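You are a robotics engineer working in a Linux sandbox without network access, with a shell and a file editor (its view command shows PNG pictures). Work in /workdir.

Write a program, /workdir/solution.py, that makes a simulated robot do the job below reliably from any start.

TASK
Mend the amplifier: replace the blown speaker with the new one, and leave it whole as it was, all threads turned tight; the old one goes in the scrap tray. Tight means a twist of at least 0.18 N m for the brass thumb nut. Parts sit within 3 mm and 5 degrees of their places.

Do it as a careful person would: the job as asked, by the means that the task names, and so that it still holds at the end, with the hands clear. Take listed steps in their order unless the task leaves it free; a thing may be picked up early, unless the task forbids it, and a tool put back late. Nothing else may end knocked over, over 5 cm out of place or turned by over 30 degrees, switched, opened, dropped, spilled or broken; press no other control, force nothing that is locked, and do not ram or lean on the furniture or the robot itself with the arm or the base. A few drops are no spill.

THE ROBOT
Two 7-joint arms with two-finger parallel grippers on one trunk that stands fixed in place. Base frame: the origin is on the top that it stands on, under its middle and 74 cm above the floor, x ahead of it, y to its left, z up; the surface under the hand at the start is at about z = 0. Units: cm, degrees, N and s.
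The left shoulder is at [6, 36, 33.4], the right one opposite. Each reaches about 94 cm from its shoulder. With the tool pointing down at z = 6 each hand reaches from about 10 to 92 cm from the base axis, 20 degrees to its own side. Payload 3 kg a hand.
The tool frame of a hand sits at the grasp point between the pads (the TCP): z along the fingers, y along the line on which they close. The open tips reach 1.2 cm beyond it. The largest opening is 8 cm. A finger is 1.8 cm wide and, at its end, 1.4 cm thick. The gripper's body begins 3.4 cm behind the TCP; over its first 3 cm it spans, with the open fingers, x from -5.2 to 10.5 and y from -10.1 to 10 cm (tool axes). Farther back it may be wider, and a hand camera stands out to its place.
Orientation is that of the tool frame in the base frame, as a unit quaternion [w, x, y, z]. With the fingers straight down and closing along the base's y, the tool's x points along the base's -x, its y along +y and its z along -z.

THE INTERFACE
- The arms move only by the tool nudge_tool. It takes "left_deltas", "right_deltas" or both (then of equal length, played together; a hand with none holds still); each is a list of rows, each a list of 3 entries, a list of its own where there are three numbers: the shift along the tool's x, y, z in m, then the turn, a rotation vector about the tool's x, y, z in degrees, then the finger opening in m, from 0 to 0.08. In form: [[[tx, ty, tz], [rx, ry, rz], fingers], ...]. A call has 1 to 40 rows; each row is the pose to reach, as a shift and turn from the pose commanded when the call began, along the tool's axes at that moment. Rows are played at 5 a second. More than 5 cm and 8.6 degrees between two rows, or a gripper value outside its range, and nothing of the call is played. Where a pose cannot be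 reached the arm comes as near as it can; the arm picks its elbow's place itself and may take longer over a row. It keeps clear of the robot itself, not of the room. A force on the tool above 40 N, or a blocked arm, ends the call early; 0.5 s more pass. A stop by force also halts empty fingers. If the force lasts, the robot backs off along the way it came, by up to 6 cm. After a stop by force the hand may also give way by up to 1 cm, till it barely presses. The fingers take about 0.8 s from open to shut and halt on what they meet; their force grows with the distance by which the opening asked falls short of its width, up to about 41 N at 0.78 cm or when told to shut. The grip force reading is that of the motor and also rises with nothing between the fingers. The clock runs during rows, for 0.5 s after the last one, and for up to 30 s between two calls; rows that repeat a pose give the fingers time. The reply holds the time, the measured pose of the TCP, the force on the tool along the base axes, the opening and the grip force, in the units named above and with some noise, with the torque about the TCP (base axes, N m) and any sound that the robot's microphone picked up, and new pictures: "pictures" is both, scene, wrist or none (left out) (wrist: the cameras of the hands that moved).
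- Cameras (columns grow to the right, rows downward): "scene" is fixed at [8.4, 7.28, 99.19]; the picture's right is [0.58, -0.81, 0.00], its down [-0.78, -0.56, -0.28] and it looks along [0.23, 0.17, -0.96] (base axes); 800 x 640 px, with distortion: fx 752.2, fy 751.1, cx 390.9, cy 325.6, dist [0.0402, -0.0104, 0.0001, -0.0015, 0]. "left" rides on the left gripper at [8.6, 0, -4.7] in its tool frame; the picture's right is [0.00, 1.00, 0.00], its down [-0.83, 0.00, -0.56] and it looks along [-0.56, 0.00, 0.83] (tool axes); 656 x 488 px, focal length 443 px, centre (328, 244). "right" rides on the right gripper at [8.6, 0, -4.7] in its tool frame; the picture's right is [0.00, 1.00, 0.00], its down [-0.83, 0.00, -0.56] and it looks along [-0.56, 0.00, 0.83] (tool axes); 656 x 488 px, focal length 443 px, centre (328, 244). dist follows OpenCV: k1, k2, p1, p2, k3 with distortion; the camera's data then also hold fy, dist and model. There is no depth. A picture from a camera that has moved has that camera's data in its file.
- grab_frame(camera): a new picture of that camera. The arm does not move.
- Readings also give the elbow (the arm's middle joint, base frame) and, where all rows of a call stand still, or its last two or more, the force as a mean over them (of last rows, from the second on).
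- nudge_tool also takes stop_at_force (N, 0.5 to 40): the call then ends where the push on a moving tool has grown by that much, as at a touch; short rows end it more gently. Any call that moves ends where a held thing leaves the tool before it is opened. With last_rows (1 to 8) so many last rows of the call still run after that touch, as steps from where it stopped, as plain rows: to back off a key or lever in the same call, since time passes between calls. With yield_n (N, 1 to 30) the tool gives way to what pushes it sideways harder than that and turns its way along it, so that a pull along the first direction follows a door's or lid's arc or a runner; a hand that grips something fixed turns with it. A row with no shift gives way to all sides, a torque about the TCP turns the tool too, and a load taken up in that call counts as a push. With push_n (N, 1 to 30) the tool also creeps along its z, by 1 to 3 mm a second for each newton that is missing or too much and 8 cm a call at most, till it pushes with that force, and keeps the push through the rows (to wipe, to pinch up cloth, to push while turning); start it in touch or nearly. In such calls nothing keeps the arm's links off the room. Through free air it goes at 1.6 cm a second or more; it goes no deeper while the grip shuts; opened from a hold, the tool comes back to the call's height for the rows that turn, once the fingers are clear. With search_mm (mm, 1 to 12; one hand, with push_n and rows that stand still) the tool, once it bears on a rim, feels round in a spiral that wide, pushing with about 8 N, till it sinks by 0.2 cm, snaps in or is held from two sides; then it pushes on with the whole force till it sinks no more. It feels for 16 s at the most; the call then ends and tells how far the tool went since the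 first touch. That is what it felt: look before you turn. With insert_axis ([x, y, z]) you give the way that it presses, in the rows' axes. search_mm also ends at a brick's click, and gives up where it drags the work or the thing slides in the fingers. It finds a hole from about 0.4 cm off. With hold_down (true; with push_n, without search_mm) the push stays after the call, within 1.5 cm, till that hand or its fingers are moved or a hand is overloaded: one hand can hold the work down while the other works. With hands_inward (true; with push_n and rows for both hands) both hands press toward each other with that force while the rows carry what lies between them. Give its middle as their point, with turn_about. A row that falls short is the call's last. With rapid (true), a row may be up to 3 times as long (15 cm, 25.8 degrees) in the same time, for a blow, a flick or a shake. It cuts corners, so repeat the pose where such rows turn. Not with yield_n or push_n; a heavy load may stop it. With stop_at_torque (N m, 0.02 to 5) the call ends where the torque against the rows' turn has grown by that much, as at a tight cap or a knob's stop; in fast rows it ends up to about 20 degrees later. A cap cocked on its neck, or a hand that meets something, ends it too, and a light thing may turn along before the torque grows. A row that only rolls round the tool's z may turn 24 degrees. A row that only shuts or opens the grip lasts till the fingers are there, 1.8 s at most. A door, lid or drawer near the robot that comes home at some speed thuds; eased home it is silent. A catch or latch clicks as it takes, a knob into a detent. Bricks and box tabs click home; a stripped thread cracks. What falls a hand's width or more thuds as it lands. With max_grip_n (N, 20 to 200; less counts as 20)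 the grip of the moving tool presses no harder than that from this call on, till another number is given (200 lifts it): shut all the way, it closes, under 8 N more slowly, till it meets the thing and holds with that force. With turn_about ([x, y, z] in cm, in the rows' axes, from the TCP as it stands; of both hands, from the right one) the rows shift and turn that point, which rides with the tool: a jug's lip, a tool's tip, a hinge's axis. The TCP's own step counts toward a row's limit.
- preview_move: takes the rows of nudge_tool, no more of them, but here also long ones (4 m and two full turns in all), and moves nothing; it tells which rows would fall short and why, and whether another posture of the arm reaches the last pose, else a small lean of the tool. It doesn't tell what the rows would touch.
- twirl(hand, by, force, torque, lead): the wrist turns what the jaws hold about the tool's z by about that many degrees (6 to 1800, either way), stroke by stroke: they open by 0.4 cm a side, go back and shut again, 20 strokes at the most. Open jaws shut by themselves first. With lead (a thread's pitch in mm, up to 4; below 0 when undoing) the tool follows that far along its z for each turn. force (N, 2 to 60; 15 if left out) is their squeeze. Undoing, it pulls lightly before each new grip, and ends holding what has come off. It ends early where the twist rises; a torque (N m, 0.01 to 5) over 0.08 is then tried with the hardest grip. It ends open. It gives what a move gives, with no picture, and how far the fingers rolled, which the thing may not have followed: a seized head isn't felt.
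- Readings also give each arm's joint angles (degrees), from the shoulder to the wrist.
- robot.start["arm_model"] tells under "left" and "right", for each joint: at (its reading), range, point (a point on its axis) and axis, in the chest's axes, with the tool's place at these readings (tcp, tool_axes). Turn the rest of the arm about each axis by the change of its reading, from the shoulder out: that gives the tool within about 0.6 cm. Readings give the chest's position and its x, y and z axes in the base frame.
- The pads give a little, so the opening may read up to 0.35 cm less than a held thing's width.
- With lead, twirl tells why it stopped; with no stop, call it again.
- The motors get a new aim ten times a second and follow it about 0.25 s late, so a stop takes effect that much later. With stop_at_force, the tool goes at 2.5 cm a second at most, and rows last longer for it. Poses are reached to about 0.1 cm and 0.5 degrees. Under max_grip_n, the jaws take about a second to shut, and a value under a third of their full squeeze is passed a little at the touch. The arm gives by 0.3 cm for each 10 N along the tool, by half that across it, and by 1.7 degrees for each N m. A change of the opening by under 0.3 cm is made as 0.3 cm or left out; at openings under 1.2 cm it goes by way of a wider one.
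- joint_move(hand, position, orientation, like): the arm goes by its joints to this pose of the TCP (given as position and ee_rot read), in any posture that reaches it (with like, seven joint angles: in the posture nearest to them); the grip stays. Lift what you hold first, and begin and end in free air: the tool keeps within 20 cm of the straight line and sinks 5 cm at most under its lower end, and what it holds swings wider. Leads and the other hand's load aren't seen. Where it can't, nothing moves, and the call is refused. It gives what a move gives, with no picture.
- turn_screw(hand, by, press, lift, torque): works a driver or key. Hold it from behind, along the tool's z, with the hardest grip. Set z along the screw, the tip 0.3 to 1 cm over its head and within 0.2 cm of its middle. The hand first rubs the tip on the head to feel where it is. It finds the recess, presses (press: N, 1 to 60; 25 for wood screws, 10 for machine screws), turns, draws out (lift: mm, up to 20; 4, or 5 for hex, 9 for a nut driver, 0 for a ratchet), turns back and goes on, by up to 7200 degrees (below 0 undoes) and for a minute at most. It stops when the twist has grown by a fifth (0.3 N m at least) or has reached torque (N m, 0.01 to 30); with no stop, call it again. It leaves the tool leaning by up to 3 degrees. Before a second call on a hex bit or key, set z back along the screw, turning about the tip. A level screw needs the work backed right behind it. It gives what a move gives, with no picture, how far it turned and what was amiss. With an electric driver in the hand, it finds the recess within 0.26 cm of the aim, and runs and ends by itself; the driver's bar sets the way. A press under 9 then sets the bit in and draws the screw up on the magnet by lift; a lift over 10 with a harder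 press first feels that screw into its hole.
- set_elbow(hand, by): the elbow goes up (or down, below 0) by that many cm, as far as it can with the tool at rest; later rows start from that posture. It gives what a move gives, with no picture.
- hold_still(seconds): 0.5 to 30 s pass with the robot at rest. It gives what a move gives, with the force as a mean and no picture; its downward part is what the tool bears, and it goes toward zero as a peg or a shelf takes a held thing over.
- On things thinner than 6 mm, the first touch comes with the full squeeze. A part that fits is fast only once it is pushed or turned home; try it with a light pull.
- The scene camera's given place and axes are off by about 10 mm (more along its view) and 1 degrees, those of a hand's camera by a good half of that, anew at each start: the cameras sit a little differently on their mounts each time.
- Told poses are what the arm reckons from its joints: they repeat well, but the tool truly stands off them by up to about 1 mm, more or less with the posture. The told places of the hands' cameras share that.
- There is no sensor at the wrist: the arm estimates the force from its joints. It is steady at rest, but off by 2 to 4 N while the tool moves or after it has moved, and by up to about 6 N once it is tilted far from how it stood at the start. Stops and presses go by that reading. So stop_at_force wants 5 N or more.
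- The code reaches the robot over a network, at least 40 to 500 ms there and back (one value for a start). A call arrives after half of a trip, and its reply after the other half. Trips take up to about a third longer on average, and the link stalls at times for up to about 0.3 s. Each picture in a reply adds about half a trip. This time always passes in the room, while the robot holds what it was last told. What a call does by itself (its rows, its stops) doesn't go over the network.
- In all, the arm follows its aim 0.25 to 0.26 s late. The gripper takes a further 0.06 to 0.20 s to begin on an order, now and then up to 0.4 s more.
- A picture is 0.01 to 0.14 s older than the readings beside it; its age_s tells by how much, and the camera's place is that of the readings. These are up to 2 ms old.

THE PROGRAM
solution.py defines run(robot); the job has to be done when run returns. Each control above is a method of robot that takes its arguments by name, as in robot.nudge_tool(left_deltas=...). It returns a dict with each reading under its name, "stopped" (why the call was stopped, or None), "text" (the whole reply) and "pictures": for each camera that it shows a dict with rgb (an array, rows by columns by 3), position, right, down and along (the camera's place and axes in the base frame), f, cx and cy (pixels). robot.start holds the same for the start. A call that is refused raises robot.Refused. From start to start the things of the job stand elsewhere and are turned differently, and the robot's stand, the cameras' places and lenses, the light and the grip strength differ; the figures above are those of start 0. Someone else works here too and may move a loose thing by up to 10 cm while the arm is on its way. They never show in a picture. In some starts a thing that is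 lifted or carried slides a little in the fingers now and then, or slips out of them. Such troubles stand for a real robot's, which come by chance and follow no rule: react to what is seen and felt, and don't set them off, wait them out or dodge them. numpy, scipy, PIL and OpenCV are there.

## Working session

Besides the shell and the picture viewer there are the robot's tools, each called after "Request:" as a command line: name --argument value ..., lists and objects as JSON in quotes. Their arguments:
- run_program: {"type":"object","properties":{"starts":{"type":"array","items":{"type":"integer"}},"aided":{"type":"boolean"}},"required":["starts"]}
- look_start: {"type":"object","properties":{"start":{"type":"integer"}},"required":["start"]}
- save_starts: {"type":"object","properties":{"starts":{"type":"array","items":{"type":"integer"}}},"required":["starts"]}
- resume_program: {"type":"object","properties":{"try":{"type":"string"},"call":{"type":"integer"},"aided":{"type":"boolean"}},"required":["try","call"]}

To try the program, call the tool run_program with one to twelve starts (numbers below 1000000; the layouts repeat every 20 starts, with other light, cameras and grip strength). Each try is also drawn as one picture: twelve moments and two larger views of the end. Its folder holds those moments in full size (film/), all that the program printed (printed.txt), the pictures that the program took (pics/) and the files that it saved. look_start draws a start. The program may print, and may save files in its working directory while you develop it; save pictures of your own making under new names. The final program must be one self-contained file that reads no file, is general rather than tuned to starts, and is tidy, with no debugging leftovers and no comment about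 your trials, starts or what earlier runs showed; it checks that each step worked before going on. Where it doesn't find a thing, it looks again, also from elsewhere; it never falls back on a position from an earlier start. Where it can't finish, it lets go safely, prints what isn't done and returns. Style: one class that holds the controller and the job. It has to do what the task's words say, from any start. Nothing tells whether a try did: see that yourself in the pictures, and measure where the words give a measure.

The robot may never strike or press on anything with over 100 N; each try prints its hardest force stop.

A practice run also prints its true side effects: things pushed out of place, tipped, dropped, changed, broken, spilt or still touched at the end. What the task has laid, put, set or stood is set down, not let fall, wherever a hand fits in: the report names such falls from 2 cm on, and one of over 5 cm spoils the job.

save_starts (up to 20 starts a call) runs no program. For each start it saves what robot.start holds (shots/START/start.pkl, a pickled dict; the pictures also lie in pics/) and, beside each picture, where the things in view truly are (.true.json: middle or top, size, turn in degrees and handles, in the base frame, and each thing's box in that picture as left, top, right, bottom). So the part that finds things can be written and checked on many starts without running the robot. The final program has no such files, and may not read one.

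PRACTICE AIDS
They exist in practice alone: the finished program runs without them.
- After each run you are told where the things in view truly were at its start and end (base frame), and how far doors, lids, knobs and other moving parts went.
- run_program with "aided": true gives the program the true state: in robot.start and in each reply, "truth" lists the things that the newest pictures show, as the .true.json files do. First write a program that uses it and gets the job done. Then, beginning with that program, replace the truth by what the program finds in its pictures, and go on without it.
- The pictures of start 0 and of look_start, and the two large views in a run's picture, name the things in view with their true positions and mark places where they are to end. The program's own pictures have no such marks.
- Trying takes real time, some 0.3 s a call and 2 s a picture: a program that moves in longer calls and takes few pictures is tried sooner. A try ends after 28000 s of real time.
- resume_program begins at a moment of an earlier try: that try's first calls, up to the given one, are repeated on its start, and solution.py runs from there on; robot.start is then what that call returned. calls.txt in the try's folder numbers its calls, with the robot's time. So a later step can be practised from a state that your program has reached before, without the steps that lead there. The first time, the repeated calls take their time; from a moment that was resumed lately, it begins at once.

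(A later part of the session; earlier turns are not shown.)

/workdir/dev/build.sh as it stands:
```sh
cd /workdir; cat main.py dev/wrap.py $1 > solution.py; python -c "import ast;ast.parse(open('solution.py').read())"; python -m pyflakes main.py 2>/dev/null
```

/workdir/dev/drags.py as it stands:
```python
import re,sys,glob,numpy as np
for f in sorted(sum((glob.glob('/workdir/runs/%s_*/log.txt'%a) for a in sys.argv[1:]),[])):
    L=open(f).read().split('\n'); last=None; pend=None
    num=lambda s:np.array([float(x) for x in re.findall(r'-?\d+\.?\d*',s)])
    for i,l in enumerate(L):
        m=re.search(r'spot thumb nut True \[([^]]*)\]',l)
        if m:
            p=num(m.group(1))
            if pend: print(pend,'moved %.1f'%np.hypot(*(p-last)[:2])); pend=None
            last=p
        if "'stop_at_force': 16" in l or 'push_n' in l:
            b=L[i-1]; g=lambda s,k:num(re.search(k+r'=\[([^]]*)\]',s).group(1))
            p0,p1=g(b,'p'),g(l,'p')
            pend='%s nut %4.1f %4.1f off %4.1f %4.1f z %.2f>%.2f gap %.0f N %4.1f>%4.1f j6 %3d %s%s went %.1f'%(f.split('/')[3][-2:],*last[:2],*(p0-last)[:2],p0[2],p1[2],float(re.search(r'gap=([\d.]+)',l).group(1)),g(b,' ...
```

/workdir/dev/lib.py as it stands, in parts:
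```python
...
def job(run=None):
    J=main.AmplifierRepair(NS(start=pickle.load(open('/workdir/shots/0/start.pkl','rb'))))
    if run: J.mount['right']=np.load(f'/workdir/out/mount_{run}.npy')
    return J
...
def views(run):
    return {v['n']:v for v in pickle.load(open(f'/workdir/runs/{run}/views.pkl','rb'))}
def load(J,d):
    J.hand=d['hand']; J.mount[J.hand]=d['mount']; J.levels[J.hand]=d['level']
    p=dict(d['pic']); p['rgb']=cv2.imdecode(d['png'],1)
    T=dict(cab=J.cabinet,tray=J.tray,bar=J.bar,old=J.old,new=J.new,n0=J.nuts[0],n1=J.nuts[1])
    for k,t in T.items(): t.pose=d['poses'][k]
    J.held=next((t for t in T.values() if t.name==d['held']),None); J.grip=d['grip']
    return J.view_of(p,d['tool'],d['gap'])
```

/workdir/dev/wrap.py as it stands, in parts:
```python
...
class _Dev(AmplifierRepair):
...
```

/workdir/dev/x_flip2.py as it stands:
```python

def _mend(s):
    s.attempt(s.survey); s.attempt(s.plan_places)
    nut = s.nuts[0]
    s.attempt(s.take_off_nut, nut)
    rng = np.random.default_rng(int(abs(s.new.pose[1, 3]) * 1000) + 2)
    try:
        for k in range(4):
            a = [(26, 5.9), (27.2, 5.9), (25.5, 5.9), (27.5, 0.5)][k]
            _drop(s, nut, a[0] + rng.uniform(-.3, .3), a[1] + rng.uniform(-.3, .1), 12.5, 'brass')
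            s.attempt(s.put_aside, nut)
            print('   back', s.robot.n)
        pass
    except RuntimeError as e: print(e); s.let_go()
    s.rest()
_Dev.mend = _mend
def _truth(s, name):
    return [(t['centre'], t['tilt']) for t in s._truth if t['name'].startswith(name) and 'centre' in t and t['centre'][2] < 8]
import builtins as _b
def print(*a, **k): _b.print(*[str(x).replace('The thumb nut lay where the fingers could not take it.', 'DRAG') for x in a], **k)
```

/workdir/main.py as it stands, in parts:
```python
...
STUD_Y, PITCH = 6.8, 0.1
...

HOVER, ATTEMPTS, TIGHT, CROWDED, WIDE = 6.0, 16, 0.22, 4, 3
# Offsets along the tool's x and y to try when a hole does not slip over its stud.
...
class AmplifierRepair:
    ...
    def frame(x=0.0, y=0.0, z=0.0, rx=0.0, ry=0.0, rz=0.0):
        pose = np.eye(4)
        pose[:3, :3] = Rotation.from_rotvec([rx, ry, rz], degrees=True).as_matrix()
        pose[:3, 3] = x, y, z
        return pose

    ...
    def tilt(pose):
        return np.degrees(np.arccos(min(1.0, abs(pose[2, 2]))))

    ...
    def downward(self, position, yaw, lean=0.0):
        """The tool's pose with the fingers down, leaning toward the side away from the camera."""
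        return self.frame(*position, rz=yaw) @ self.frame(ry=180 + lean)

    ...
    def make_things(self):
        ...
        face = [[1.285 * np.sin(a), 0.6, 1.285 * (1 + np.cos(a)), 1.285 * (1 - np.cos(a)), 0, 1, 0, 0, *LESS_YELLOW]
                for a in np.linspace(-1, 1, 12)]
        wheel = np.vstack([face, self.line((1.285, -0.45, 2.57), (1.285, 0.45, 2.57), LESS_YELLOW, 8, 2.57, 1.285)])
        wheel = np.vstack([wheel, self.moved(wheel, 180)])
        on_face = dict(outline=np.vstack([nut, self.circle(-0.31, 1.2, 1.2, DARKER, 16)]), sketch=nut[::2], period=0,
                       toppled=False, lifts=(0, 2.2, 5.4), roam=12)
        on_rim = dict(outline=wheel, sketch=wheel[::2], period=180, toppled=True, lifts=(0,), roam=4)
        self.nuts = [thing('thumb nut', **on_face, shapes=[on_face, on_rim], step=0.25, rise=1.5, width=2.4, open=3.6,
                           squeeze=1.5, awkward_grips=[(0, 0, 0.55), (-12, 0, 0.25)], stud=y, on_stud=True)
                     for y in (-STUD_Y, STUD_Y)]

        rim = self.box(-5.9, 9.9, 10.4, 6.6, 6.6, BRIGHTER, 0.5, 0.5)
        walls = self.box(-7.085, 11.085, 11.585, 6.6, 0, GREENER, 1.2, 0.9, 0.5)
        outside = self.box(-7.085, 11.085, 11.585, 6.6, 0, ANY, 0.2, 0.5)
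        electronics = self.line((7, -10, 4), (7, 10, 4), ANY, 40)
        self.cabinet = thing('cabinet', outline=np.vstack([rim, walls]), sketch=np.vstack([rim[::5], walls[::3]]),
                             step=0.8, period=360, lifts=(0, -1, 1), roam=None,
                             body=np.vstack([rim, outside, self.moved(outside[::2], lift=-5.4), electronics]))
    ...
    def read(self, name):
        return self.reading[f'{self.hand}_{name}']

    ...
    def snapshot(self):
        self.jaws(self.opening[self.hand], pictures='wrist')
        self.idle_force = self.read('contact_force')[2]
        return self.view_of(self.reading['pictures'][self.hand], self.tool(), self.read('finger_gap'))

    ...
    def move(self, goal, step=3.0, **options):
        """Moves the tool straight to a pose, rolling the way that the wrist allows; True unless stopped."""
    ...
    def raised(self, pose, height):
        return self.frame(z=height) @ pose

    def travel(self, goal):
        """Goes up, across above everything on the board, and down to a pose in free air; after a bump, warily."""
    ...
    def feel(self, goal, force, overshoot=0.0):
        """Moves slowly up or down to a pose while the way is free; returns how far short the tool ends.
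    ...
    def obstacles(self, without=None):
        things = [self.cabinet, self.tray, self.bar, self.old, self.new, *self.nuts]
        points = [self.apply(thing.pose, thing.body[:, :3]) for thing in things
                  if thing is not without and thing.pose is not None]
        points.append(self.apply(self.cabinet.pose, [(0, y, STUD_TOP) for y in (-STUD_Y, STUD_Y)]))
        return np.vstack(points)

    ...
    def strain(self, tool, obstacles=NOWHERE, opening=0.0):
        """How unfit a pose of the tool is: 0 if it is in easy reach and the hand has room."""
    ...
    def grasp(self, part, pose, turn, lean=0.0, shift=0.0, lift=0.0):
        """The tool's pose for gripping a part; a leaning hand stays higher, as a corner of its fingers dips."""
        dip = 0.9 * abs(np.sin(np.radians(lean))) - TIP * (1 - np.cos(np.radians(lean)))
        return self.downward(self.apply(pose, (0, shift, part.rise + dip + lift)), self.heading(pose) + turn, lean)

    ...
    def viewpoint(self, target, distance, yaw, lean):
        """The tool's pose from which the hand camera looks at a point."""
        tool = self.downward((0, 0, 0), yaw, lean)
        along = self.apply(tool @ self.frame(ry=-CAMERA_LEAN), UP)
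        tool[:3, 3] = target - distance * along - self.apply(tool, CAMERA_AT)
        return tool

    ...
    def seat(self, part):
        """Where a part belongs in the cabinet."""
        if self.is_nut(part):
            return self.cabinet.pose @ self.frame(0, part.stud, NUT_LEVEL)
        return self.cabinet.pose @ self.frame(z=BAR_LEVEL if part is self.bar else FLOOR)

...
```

Request:
run_program --starts '[39,21]' --aided true

```text
start 39: the program ran to its end; ended at 740 s after 356 calls; force stops 11, the hardest at 40 N; side effects: none; picture: runs/037_start39/film.png
truly, at the start (base frame, cm): new speaker middle [39.2, 46.4, 3.4], turned 0.0 degrees; clamp bar middle [30.0, 19.0, 7.6], turned -90.0 degrees; brass thumb nut middle [30.0, 25.8, 8.6], turned -90.0 degrees; brass thumb nut middle [30.0, 12.2, 8.6], turned -90.0 degrees; blown speaker middle [30.4, 19.0, 4.6], turned -90.0 degrees; scrap tray top [37.0, -3.2, 1.3], turned -90.0 degrees; speaker change leaflet middle [59.1, 19.2, 13.3], turned -89.0 degrees; scrap tray middle [37.0, -3.2, 2.0], turned -90.0 degrees; practice amplifier cabinet middle [32.6, 19.0, 4.9], turned -90.0 degrees; blue pedal lead middle [31.4, 65.3, 0.4]; amplifier work board middle [32.0, 19.0, 0.5], turned -90.0 degrees; red pedal lead middle [31.4, 73.7, 0.4]; blue patch plug middle [20.5, 67.4, 0.7], turned -90.0 degrees; red patch plug middle [20.5, 71.6, 0.7], turned -90.0 degrees; drum pad set volume knob middle [81.1, -7.0, 8.4], turned to 0.0 degrees (shut 0.0, open 270.0); red patch plug middle [20.5, 75.8, 0.7], turned -90.0 degrees
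truly, at the end (base frame, cm): new speaker middle [39.2, 46.4, 3.4], turned 0.0 degrees; clamp bar middle [30.0, 19.0, 7.6], turned -90.0 degrees; brass thumb nut middle [30.0, 25.8, 8.6], turned -90.0 degrees; brass thumb nut middle [26.1, -4.0, 1.5], turned 127.0 degrees; blown speaker middle [30.4, 19.0, 4.6], turned -90.0 degrees; scrap tray top [37.0, -3.2, 1.3], turned -90.0 degrees; blue pedal lead middle [31.4, 65.3, 0.4]; yellow pedal lead middle [31.4, -27.3, 0.4]; red pedal lead middle [31.4, 73.7, 0.4]; green pedal lead middle [31.4, -35.7, 0.4]; yellow patch plug middle [20.5, -25.2, 0.7], turned -90.0 degrees; scrap tray middle [37.0, -3.2, 2.0], turned -90.0 degrees; yellow patch plug middle [20.5, -29.4, 0.7], turned -90.0 degrees; red patch plug middle [20.5, 71.6, 0.7], turned -90.0 degrees; green patch plug middle [20.5, -33.6, 0.7], turned -90.0 degrees; red patch plug middle [20.5, 75.8, 0.7], turned -90.0 degrees
truly, parts that move: drum pad set volume knob turns from 0 (shut) to 270 (open) degrees: 0 at the start, 0 to 0 on the way, 0 at the end
81: The thumb nut slipped out of the fingers.
   landed [([26.3, 5.8, 1.5], 0)]
100: DRAG
108: DRAG
116: DRAG
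124: DRAG
132: DRAG
140: DRAG
148: DRAG
156: DRAG
164: DRAG
172: DRAG
183: The thumb nut slipped out of the fingers.
   back 185
191: The thumb nut slipped out of the fingers.
   landed [([26.9, 5.6, 1.5], 0)]
210: DRAG
   back 228
   landed [([25.2, 5.9, 1.5], 0)]
245: DRAG
253: DRAG
261: DRAG
269: DRAG
277: DRAG
285: DRAG
   back 319
   landed [([27.6, 0.3, 1.5], 0)]
336: DRAG
   back 354
cpu 41

start 21: the program ran to its end; ended at 596 s after 266 calls; force stops 0; side effects: none; picture: runs/037_start21/film.png
truly, at the start (base frame, cm): new speaker middle [26.7, 39.3, 3.4], turned 155.0 degrees; clamp bar middle [30.0, 19.0, 7.6], turned -90.0 degrees; brass thumb nut middle [30.0, 25.8, 8.6], turned -90.0 degrees; brass thumb nut middle [30.0, 12.2, 8.6], turned -90.0 degrees; blown speaker middle [30.4, 19.0, 4.6], turned -90.0 degrees; scrap tray top [37.0, -3.2, 1.3], turned -90.0 degrees; speaker change leaflet middle [60.9, 12.7, 13.3], turned -88.0 degrees; drum pad set volume knob middle [81.1, -7.0, 8.4], turned to 0.0 degrees (shut 0.0, open 270.0); drum pad set power switch middle [80.6, -22.0, 9.0], turned to -0.0 degrees (shut 0.0, open 36.0); blue pedal lead middle [31.4, 65.3, 0.4]; drum pad set middle [93.0, -3.0, 4.8], turned -90.0 degrees; snare pad middle [95.0, 12.0, 8.5], slid to -0.0 (shut 0.0, open 0.3); scrap tray middle [37.0, -3.2, 2.0], turned -90.0 degrees; tom pad middle [98.5, -4.5, 8.5], slid to -0.0 (shut 0.0, open 0.3); red pedal lead middle [31.4, 73.7, 0.4]
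truly, at the end (base frame, cm): new speaker middle [26.7, 39.3, 3.4], turned 155.0 degrees; clamp bar middle [30.0, 18.9, 7.6], turned -90.0 degrees; brass thumb nut middle [30.0, 25.7, 8.6], turned -90.0 degrees; brass thumb nut middle [26.2, -5.0, 1.5], turned -168.0 degrees; blown speaker middle [30.4, 18.9, 4.6], turned -90.0 degrees; scrap tray top [37.0, -3.2, 1.3], turned -90.0 degrees; red pedal lead middle [31.4, 73.7, 0.4]; yellow pedal lead middle [31.4, -27.3, 0.4]; blue pedal lead middle [31.4, 65.3, 0.4]; green pedal lead middle [31.4, -35.7, 0.4]; red patch plug middle [20.5, 71.6, 0.7], turned -90.0 degrees; yellow patch plug middle [20.5, -25.2, 0.7], turned -90.0 degrees; blue patch plug middle [20.5, 67.4, 0.7], turned -90.0 degrees; scrap tray middle [37.0, -3.2, 2.0], turned -90.0 degrees; red patch plug middle [20.5, 75.8, 0.7], turned -90.0 degrees; yellow patch plug middle [20.5, -29.4, 0.7], turned -90.0 degrees
truly, parts that move: drum pad set volume knob turns from 0 (shut) to 270 (open) degrees: 0 at the start, 0 to 0 on the way, 0 at the end; drum pad set power switch turns from 0 (shut) to 36 (open) degrees: -0 at the start, -0 to -0 on the way, -0 at the end; snare pad slides from 0 (shut) to 3 (open) mm: -0 at the start, -0 to -0 on the way, -0 at the end; tom pad slides from 0 (shut) to 3 (open) mm: -0 at the start, -0 to -0 on the way, -0 at the end
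   landed [([26.2, 5.7, 1.5], 0)]
91: DRAG
   back 125
   landed [([27.3, 5.6, 1.5], 0)]
142: DRAG
   back 176
   landed [([25.2, 5.7, 1.5], 0)]
193: DRAG
   back 227
   landed [([27.6, 0.5, 1.5], 0)]
244: DRAG
   back 262
cpu 21
```

```bash
cd /workdir && python dev/drags.py 037
```

```text
21 nut 26.1  5.6 off  0.0 -0.7 z 3.32>3.32 gap 0 N  1.3> 7.3 j6  25 S- went 3.3 moved 3.2
21 nut 27.3  5.6 off -1.0 -0.7 z 3.35>3.32 gap 0 N  0.4> 8.9 j6  36 S- went 3.4 moved 3.3
21 nut 25.2  5.7 off  0.0 -0.7 z 3.34>3.32 gap 0 N -1.6> 9.2 j6  30 S- went 3.3 moved 3.2
21 nut 27.6  0.5 off -1.1  0.0 z 3.35>3.32 gap 0 N  0.3> 6.7 j6  28 S- went 3.4 moved 3.3
39 nut 26.3  5.8 off  0.0 -0.6 z 3.32>3.21 gap 0 N  0.4>-0.1 j6  25 S- went 3.5 moved 0.3
39 nut 26.2  5.5 off  0.0 -0.7 z 3.34>2.95 gap 0 N  0.7> 7.0 j6  25 S- went 3.2 moved 0.7
39 nut 25.6  5.9 off -0.1 -0.7 z 3.34>3.32 gap 0 N  0.9> 1.6 j6  25 SS went 1.5 moved 0.3
39 nut 25.6  5.5 off  0.1 -0.7 z 3.32>3.32 gap 0 N  1.7> 1.4 j6  25 SS went 1.3 moved 0.1
39 nut 25.5  5.5 off  0.1 -0.7 z 3.33>2.41 gap 0 N  1.5> 0.7 j6  25 S- went 3.6 moved 0.3
39 nut 25.4  5.2 off  0.1 -0.3 z 3.33>3.36 gap 0 N  1.8> 0.7 j6  26 SS went 2.0 moved 0.2
39 nut 25.4  5.0 off  0.0 -0.3 z 3.34>2.55 gap 0 N  1.8> 1.3 j6  26 S- went 3.5 moved 0.2
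39 nut 25.3  4.8 off  0.0  0.0 z 3.33>3.32 gap 0 N  0.7>23.4 j6  26 SS went 1.1 moved 0.1
39 nut 25.3  4.8 off  0.0 -0.0 z 3.33>3.32 gap 0 N  1.7> 0.8 j6  27 SS went 2.5 moved 0.5
39 nut 25.1  4.4 off -0.0  0.0 z 3.32>3.33 gap 0 N  3.3>-0.8 j6  26 SS went 2.3 moved 0.3
39 nut 27.0  5.6 off -0.5 -0.6 z 2.98>2.92 gap 0 N  4.4> 8.0 j6  27 -- went 3.3 moved 7.2
39 nut 25.3  5.9 off -0.0 -0.7 z 3.35>3.31 gap 0 N -0.5> 3.1 j6  30 SS went 1.2 moved 0.1
39 nut 25.3  5.8 off  0.0 -0.7 z 3.34>3.02 gap 0 N  5.3> 0.9 j6  29 SS went 2.6 moved 0.2
39 nut 25.2  5.6 off -0.0 -0.7 z 3.34>2.54 gap 0 N  1.4> 0.7 j6  28 S- went 3.4 moved 0.1
39 nut 25.1  5.5 off  0.0 -0.7 z 3.34>3.34 gap 0 N -0.5> 1.6 j6  27 SS went 1.4 moved 0.1
39 nut 25.1  5.4 off  0.1 -0.3 z 3.34>3.32 gap 0 N  0.9> 3.5 j6  28 SS went 2.1 moved 0.3
39 nut 25.0  5.1 off  0.0 -0.3 z 3.32>3.31 gap 0 N  2.0>10.6 j6  27 SS went 2.1 moved 0.6
39 nut 27.6  0.2 off -1.1  0.0 z 3.34>3.33 gap 0 N  1.2> 6.0 j6  28 S- went 3.4 moved 2.9
```

```bash
cd /workdir && cat dev/lib.py | head -40; ls dev
```

```text
import sys, pickle, time; sys.path.insert(0,'/workdir')
import numpy as np, cv2
from types import SimpleNamespace as NS
from scipy.spatial.transform import Rotation as Rot
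import main
np.set_printoptions(precision=2,suppress=True,linewidth=200)
def job(run=None):
    J=main.AmplifierRepair(NS(start=pickle.load(open('/workdir/shots/0/start.pkl','rb'))))
    if run: J.mount['right']=np.load(f'/workdir/out/mount_{run}.npy')
    return J
def view(J,run,n):
    p=pickle.load(open(f'/workdir/runs/{run}/v_{n}.pkl','rb')); q=p['q']
    T=np.eye(4); T[:3,:3]=Rot.from_quat([*q[1:],q[0]]).as_matrix(); T[:3,3]=p['tcp']
    v=J.view_of(p,T,p.get('gap',8)); v.truth=p.get('truth'); return v
def show(J,T):
    e=Rot.from_matrix(T[:3,:3]).as_euler('xyz',degrees=True)
    return '%s %s'%(T[:3,3],e.round(1))
def draw(J,v,fits,thing=None,sc=1):
    im=np.clip(v.image,0,255).astype(np.uint8)
    if thing is not None: im[J.unhidden(v,thing)==0]//=2
    im=cv2.resize(im,None,fx=sc,fy=sc,interpolation=cv2.INTER_CUBIC)
    for th,T,*o in fits:
        P,cl=J.edge_points(v,th,o[0] if o else th.outline,T)
        for u in J.project(v,J.apply(T,P[cl]))*sc-0.5:
            if abs(u).max()<1e4: cv2.circle(im,(int(u[0]*16),int(u[1]*16)),20,(255,0,255),-1,cv2.LINE_AA,4)
    return im
def sheet(ims,cols,f='/workdir/out/a.jpg',sc=0.8):
    ims=[cv2.resize(i,None,fx=sc,fy=sc,interpolation=cv2.INTER_AREA) for i in ims]
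    while len(ims)%cols: ims.append(0*ims[0])
    cv2.imwrite(f,np.vstack([np.hstack(ims[i:i+cols]) for i in range(0,len(ims),cols)])[...,::-1],[1,92])
def views(run):
    return {v['n']:v for v in pickle.load(open(f'/workdir/runs/{run}/views.pkl','rb'))}
def load(J,d):
    J.hand=d['hand']; J.mount[J.hand]=d['mount']; J.levels[J.hand]=d['level']
    p=dict(d['pic']); p['rgb']=cv2.imdecode(d['png'],1)
    T=dict(cab=J.cabinet,tray=J.tray,bar=J.bar,old=J.old,new=J.new,n0=J.nuts[0],n1=J.nuts[1])
    for k,t in T.items(): t.pose=d['poses'][k]
    J.held=next((t for t in T.values() if t.name==d['held']),None); J.grip=d['grip']
    return J.view_of(p,d['tool'],d['gap'])
after_torque.py
build.sh
drags.py
edit1.py
kin.py
lib.py
log.py
main_v1.py
main_v2.py
main_v3.py
main_v4.py
main_v5.py
main_v6.py
main_v7.py
res.py
seg.sh
sum.sh
t1.py
t2.py
t3.py
t4.py
t5.py
t_a.py
t_b.py
t_barcol.py
t_c.py
t_col.py
t_flip.py
t_map.py
t_plan.py
t_pull.py
t_share.py
t_show.py
t_tray.py
t_up.py
trouble.py
wrap.py
x_drag.py
x_drop.py
x_drop2.py
x_flip.py
x_flip2.py
x_hand.py
x_probe.py
x_turn.py
```

```bash
cd /workdir/dev && cat > t_grip.py <<'E'
from lib import *
V=views('032_start39'); J=job(); d=V[289]; load(J,d); J.front=46.5; J.held=None
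J.board=None
nut=J.nuts[1]; J.nuts[0].pose=J.frame(24,-8,0.9) if len(sys.argv)<2 else J.frame(26,-4,.9); J.bar.pose=J.frame(20,-1,0.9) if len(sys.argv)>1 else J.seat(J.bar)
G=[(0,0,0),(0,0,0.55),(-12,0,0.25),(-20,0,0.2),(12,0,0.3),(20,0,0.3)]
ob=J.obstacles(nut)
print('x:',np.arange(20,29.1,1.0))
for y in (6.1,5.5,5,4,3,2,1,0,-1,-2,-3):
    row=[]
    for x in np.arange(20,29.1,1.0):
        if x>27.8 and y<5.6: row.append('         '); continue
        nut.pose=J.frame(x,y,J.level)
        c=[min(J.strain(J.grasp(nut,nut.pose,t,*g),ob,nut.open) for t in range(0,360,10)) for g in G]
        row.append(''.join('%d'%min(9,v) for v in c)+'   ')
    print('%4.1f'%y,''.join(row))
E
python t_grip.py; python t_grip.py 1
```

```text
x: [20. 21. 22. 23. 24. 25. 26. 27. 28. 29.]
 6.1 991121   991121   992141   999891   999994   999999   999999   999999   999999   999999   
 5.5 551121   881121   991131   991121   991171   994291   999999   999999                     
 5.0 331110   771121   991131   991131   991141   992292   999999   999999                     
 4.0 111010   221110   991131   991131   991141   993191   999999   999999                     
 3.0 110010   110010   221010   661110   991130   991141   999898   999999                     
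 2.0 000010   110010   110010   110010   330110   761111   999696   999999                     
 1.0 000000   000010   000010   000010   000010   111111   995555   999999                     
 0.0 000000   000000   000000   000000   000000   111010   877272   999999                     
-1.0 000000   000000   000000   000000   000000   110010   763232   999999                     
-2.0 000000   000000   000000   000000   100000   110010   762223   999999                     
-3.0 000000   000000   000000   000000   000000   110010   422222   655555                     
x: [20. 21. 22. 23. 24. 25. 26. 27. 28. 29.]
 6.1 999999   999999   999895   999999   999999   999999   999999   999999   999999   999999   
 5.5 999999   999999   999896   999997   999995   994492   999999   999999                     
 5.0 999999   999999   999897   999994   999994   992252   999999   999999                     
 4.0 999998   999999   999696   999797   995575   993191   999999   999999                     
 3.0 664343   999999   999696   996464   994141   991141   999898   999999                     
 2.0 664343   999999   999696   996253   981111   761111   999696   999999                     
 1.0 664343   999999   999696   996161   441111   221111   995555   999999                     
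 0.0 664343   999999   999696   867671   987686   523230   877676   999999                     
-1.0 664343   999999   999696   999898   999697   423433   999797   999999                     
-2.0 664343   999999   999696   996861   763553   887998   999999   999999                     
-3.0 664342   999999   999655   664431   997776   999999   999999   999999                     
```

```bash
cd /workdir && cat > dev/x_fric.py <<'E'

def _mend(s):
    s.cabinet.pose = s.frame(30, 19, 0.9)
    def where():
        s.travel(s.viewpoint(np.array([23, -4, 1.5]), 26, 90, 17)); s.snapshot()
        return np.array([t['centre'] for t in s.reading['truth'] if t['name'].startswith('brass') and t['centre'][2] < 3][0])
    p = where()
    for yaw, off, d in [(90, (0, 0), (-2, 0)), (90, (0, 0), (0, 2)), (90, (0, 1.3), (-2, 0)), (90, (0, 1.3), (0, -2)), (90, (0, -1.3), (2, 0)), (90, (0, 0), (0, -2)), (90, (0, 0.7), (0, 2)), (90, (0, 0.7), (-2, 0)), (90, (0, 0), (2, 0)), (90, (0, 1.3), (0, 2))]:
        tool = s.downward(p + (0, 0, 1.8), yaw) @ s.frame(*off)
        s.opening['right'] = 0.0
        s.travel(s.raised(tool, 1.0))
        push = max(1.0, 6 + s.read('contact_force')[2])
        s.feel(tool, 5, 0.4)
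        ok = s.move(s.frame(*d) @ s.tool(), 0.2, push_n=push); F = s.read('contact_force')
        s.move(s.raised(s.tool(), HOVER))
        q = where(); print(off, d, ok, F, q - p); p = q
_Dev.mend = _mend
E
sh dev/build.sh dev/x_fric.py
```

```text
(no output)
```

Request:
resume_program --try "037_start39" --call 354 --aided true

```text
start 39: the program ran to its end; ended at 887 s after 83 calls; force stops 16, the hardest at 40 N; side effects: none; picture: runs/038_start39/film.png
truly, at the start (base frame, cm): new speaker middle [39.2, 46.4, 3.4], turned 0.0 degrees; clamp bar middle [30.0, 19.0, 7.6], turned -90.0 degrees; brass thumb nut middle [30.0, 25.8, 8.6], turned -90.0 degrees; brass thumb nut middle [30.0, 12.2, 8.6], turned -90.0 degrees; blown speaker middle [30.4, 19.0, 4.6], turned -90.0 degrees; scrap tray top [37.0, -3.2, 1.3], turned -90.0 degrees; speaker change leaflet middle [59.1, 19.2, 13.3], turned -89.0 degrees; scrap tray middle [37.0, -3.2, 2.0], turned -90.0 degrees; practice amplifier cabinet middle [32.6, 19.0, 4.9], turned -90.0 degrees; blue pedal lead middle [31.4, 65.3, 0.4]; amplifier work board middle [32.0, 19.0, 0.5], turned -90.0 degrees; red pedal lead middle [31.4, 73.7, 0.4]; blue patch plug middle [20.5, 67.4, 0.7], turned -90.0 degrees; red patch plug middle [20.5, 71.6, 0.7], turned -90.0 degrees; drum pad set volume knob middle [81.1, -7.0, 8.4], turned to 0.0 degrees (shut 0.0, open 270.0); red patch plug middle [20.5, 75.8, 0.7], turned -90.0 degrees
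truly, at the end (base frame, cm): new speaker middle [39.2, 46.4, 3.4], turned 0.0 degrees; clamp bar middle [30.0, 19.0, 7.6], turned -90.0 degrees; brass thumb nut middle [30.0, 25.8, 8.6], turned -90.0 degrees; brass thumb nut middle [24.6, -3.5, 1.5], turned 127.0 degrees; blown speaker middle [30.4, 19.0, 4.6], turned -90.0 degrees; scrap tray top [37.0, -3.2, 1.3], turned -90.0 degrees; scrap tray middle [37.0, -3.2, 2.0], turned -90.0 degrees; yellow patch plug middle [20.5, -25.2, 0.7], turned -90.0 degrees; practice amplifier cabinet middle [32.6, 19.0, 4.9], turned -90.0 degrees; yellow pedal lead middle [31.4, -27.3, 0.4]; yellow patch plug middle [20.5, -29.4, 0.7], turned -90.0 degrees; amplifier work board middle [32.0, 19.0, 0.5], turned -90.0 degrees; green patch plug middle [20.5, -33.6, 0.7], turned -90.0 degrees; green pedal lead middle [31.4, -35.7, 0.4]; green patch plug middle [20.5, -37.8, 0.7], turned -90.0 degrees; blue pedal lead middle [31.4, 65.3, 0.4]
truly, parts that move: drum pad set volume knob turns from 0 (shut) to 270 (open) degrees: 0 at the start, 0 to 0 on the way, 0 at the end
(0, 0) (-2, 0) True [3.8, -1.2, 8.2] [-0.7 -0.1  0. ]
(0, 0) (0, 2) False [0.4, -0.5, 0.3] [0.  0.3 0. ]
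(0, 1.3) (-2, 0) True [2.7, -0.3, 8.2] [-1.4  0.1  0. ]
(0, 1.3) (0, -2) True [0.3, 2.0, 5.5] [ 0.  -0.3  0. ]
(0, -1.3) (2, 0) True [-4.9, -0.8, 9.8] [1.3 0.1 0. ]
(0, 0) (0, -2) True [-0.9, 3.2, 6.8] [ 0.1 -1.   0. ]
(0, 0.7) (0, 2) False [-0.6, -1.0, -0.1] [0. 0. 0.]
(0, 0.7) (-2, 0) True [3.0, 0.3, 7.0] [-0.9  0.   0. ]
(0, 0) (2, 0) False [-0.8, 0.0, 1.6] [0. 0. 0.]
(0, 1.3) (0, 2) True [-0.9, -3.2, 6.3] [0.1 1.4 0. ]
cpu 1
```

```bash
cd /workdir && python - <<'E'
s=open('main.py').read()
def rep(a,b):
    global s
    assert s.count(a)==1,(s.count(a),a)
    s=s.replace(a,b)
rep('''                           squeeze=1.5, awkward_grips=[(0, 0, 0.55), (-12, 0, 0.25)], stud=y, on_stud=True)
                     for y in (-STUD_Y, STUD_Y)]''','''                           squeeze=1.5, awkward_grips=[(0, 0, 0.55), (-12, 0, 0.25), (-20, 0, 0.2)], stud=y,
                           on_stud=True) for y in (-STUD_Y, STUD_Y)]''')
rep("= 6.0, 16, 0.22","= 6.0, 20, 0.22")
open('main.py','w').write(s)
E
awk 'length>120' main.py; sed -i 's/a = \[(26, 5.9), (27.2, 5.9), (25.5, 5.9), (27.5, 0.5)\]\[k\]/a = [(24.3, 5.6), (26.2, -0.3), (22.8, 6.0), (25.0, 5.3)][k]/' dev/x_flip2.py; cat >> dev/x_flip2.py <<'E'
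_take = _Dev.take
def _t(s, part, tool):
    if s.tilt(tool) > 5: print('lean', round(s.tilt(tool)), tool[:3, 3])
    _take(s, part, tool)
_Dev.take = _t
E
sh dev/build.sh "dev/x_drop.py dev/x_flip2.py"
```

```text
(no output)
```

Request:
run_program --starts '[39,21]' --aided true

```text
start 39: the program ran to its end; ended at 591 s after 282 calls; force stops 2, the hardest at 40 N; side effects: none; picture: runs/039_start39/film.png
truly, at the start (base frame, cm): new speaker middle [39.2, 46.4, 3.4], turned 0.0 degrees; clamp bar middle [30.0, 19.0, 7.6], turned -90.0 degrees; brass thumb nut middle [30.0, 25.8, 8.6], turned -90.0 degrees; brass thumb nut middle [30.0, 12.2, 8.6], turned -90.0 degrees; blown speaker middle [30.4, 19.0, 4.6], turned -90.0 degrees; scrap tray top [37.0, -3.2, 1.3], turned -90.0 degrees; speaker change leaflet middle [59.1, 19.2, 13.3], turned -89.0 degrees; scrap tray middle [37.0, -3.2, 2.0], turned -90.0 degrees; practice amplifier cabinet middle [32.6, 19.0, 4.9], turned -90.0 degrees; blue pedal lead middle [31.4, 65.3, 0.4]; amplifier work board middle [32.0, 19.0, 0.5], turned -90.0 degrees; red pedal lead middle [31.4, 73.7, 0.4]; blue patch plug middle [20.5, 67.4, 0.7], turned -90.0 degrees; red patch plug middle [20.5, 71.6, 0.7], turned -90.0 degrees; drum pad set volume knob middle [81.1, -7.0, 8.4], turned to 0.0 degrees (shut 0.0, open 270.0); red patch plug middle [20.5, 75.8, 0.7], turned -90.0 degrees
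truly, at the end (base frame, cm): new speaker middle [39.2, 46.4, 3.4], turned 0.0 degrees; clamp bar middle [30.0, 19.0, 7.6], turned -90.0 degrees; brass thumb nut middle [30.0, 25.8, 8.6], turned -90.0 degrees; brass thumb nut middle [26.1, -5.0, 1.5], turned -102.0 degrees; blown speaker middle [30.4, 19.0, 4.6], turned -90.0 degrees; scrap tray top [37.0, -3.2, 1.3], turned -90.0 degrees; blue pedal lead middle [31.4, 65.3, 0.4]; yellow pedal lead middle [31.4, -27.3, 0.4]; red pedal lead middle [31.4, 73.7, 0.4]; green pedal lead middle [31.4, -35.7, 0.4]; yellow patch plug middle [20.5, -25.2, 0.7], turned -90.0 degrees; scrap tray middle [37.0, -3.2, 2.0], turned -90.0 degrees; yellow patch plug middle [20.5, -29.4, 0.7], turned -90.0 degrees; red patch plug middle [20.5, 71.6, 0.7], turned -90.0 degrees; green patch plug middle [20.5, -33.6, 0.7], turned -90.0 degrees; red patch plug middle [20.5, 75.8, 0.7], turned -90.0 degrees
truly, parts that move: drum pad set volume knob turns from 0 (shut) to 270 (open) degrees: 0 at the start, 0 to 0 on the way, 0 at the end
   landed [([24.1, 5.5, 1.5], 0)]
lean 20 [24.1   5.52  2.84]
   back 118
   landed [([26.0, -0.6, 1.5], 0)]
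135: DRAG
143: DRAG
lean 12 [25.97 -1.17  2.81]
   back 177
184: The thumb nut slipped out of the fingers.
   landed [([22.5, 6.1, 1.5], 0)]
lean 20 [22.5   6.06  2.84]
210: The thumb nut slipped out of the fingers.
   back 213
   landed [([25.1, 5.2, 1.5], 0)]
229: DRAG
237: DRAG
247: The thumb nut slipped out of the fingers.
lean 12 [24.52  1.91  2.81]
   back 280
cpu 37

start 21: the program ran to its end; ended at 514 s after 221 calls; force stops 0; side effects: none; picture: runs/039_start21/film.png
truly, at the start (base frame, cm): new speaker middle [26.7, 39.3, 3.4], turned 155.0 degrees; clamp bar middle [30.0, 19.0, 7.6], turned -90.0 degrees; brass thumb nut middle [30.0, 25.8, 8.6], turned -90.0 degrees; brass thumb nut middle [30.0, 12.2, 8.6], turned -90.0 degrees; blown speaker middle [30.4, 19.0, 4.6], turned -90.0 degrees; scrap tray top [37.0, -3.2, 1.3], turned -90.0 degrees; speaker change leaflet middle [60.9, 12.7, 13.3], turned -88.0 degrees; drum pad set volume knob middle [81.1, -7.0, 8.4], turned to 0.0 degrees (shut 0.0, open 270.0); drum pad set power switch middle [80.6, -22.0, 9.0], turned to -0.0 degrees (shut 0.0, open 36.0); blue pedal lead middle [31.4, 65.3, 0.4]; drum pad set middle [93.0, -3.0, 4.8], turned -90.0 degrees; snare pad middle [95.0, 12.0, 8.5], slid to -0.0 (shut 0.0, open 0.3); scrap tray middle [37.0, -3.2, 2.0], turned -90.0 degrees; tom pad middle [98.5, -4.5, 8.5], slid to -0.0 (shut 0.0, open 0.3); red pedal lead middle [31.4, 73.7, 0.4]
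truly, at the end (base frame, cm): new speaker middle [26.7, 39.3, 3.4], turned 155.0 degrees; clamp bar middle [30.0, 18.9, 7.6], turned -90.0 degrees; brass thumb nut middle [30.0, 25.7, 8.6], turned -90.0 degrees; brass thumb nut middle [26.1, -4.1, 1.5], turned 141.0 degrees; blown speaker middle [30.4, 18.9, 4.6], turned -90.0 degrees; scrap tray top [37.0, -3.2, 1.3], turned -90.0 degrees; red pedal lead middle [31.4, 73.7, 0.4]; yellow pedal lead middle [31.4, -27.3, 0.4]; blue pedal lead middle [31.4, 65.3, 0.4]; green pedal lead middle [31.4, -35.7, 0.4]; red patch plug middle [20.5, 71.6, 0.7], turned -90.0 degrees; scrap tray middle [37.0, -3.2, 2.0], turned -90.0 degrees; blue patch plug middle [20.5, 67.4, 0.7], turned -90.0 degrees; yellow patch plug middle [20.5, -25.2, 0.7], turned -90.0 degrees; red patch plug middle [20.5, 75.8, 0.7], turned -90.0 degrees; yellow patch plug middle [20.5, -29.4, 0.7], turned -90.0 degrees
truly, parts that move: drum pad set volume knob turns from 0 (shut) to 270 (open) degrees: 0 at the start, 0 to 0 on the way, 0 at the end; drum pad set power switch turns from 0 (shut) to 36 (open) degrees: -0 at the start, -0 to -0 on the way, -0 at the end; snare pad slides from 0 (shut) to 3 (open) mm: -0 at the start, -0 to -0 on the way, -0 at the end; tom pad slides from 0 (shut) to 3 (open) mm: -0 at the start, -0 to -0 on the way, -0 at the end
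   landed [([24.1, 5.4, 1.5], 0)]
lean 20 [24.09  5.38  2.82]
   back 118
   landed [([26.3, -0.3, 1.5], 0)]
135: DRAG
   back 138
   landed [([22.8, 6.0, 1.5], 0)]
lean 20 [22.79  5.9   2.82]
156: The fingers missed the thumb nut.
   back 174
   landed [([24.8, 5.1, 1.5], 0)]
lean 12 [24.75  5.02  2.8 ]
   back 217
cpu 23
```

```bash
cd /workdir && cp main.py dev/main_v8.py && cp main.py solution.py && python -m pyflakes solution.py; grep -n "truth\|open(" solution.py
```

```text
python3.13: No module named pyflakes
```

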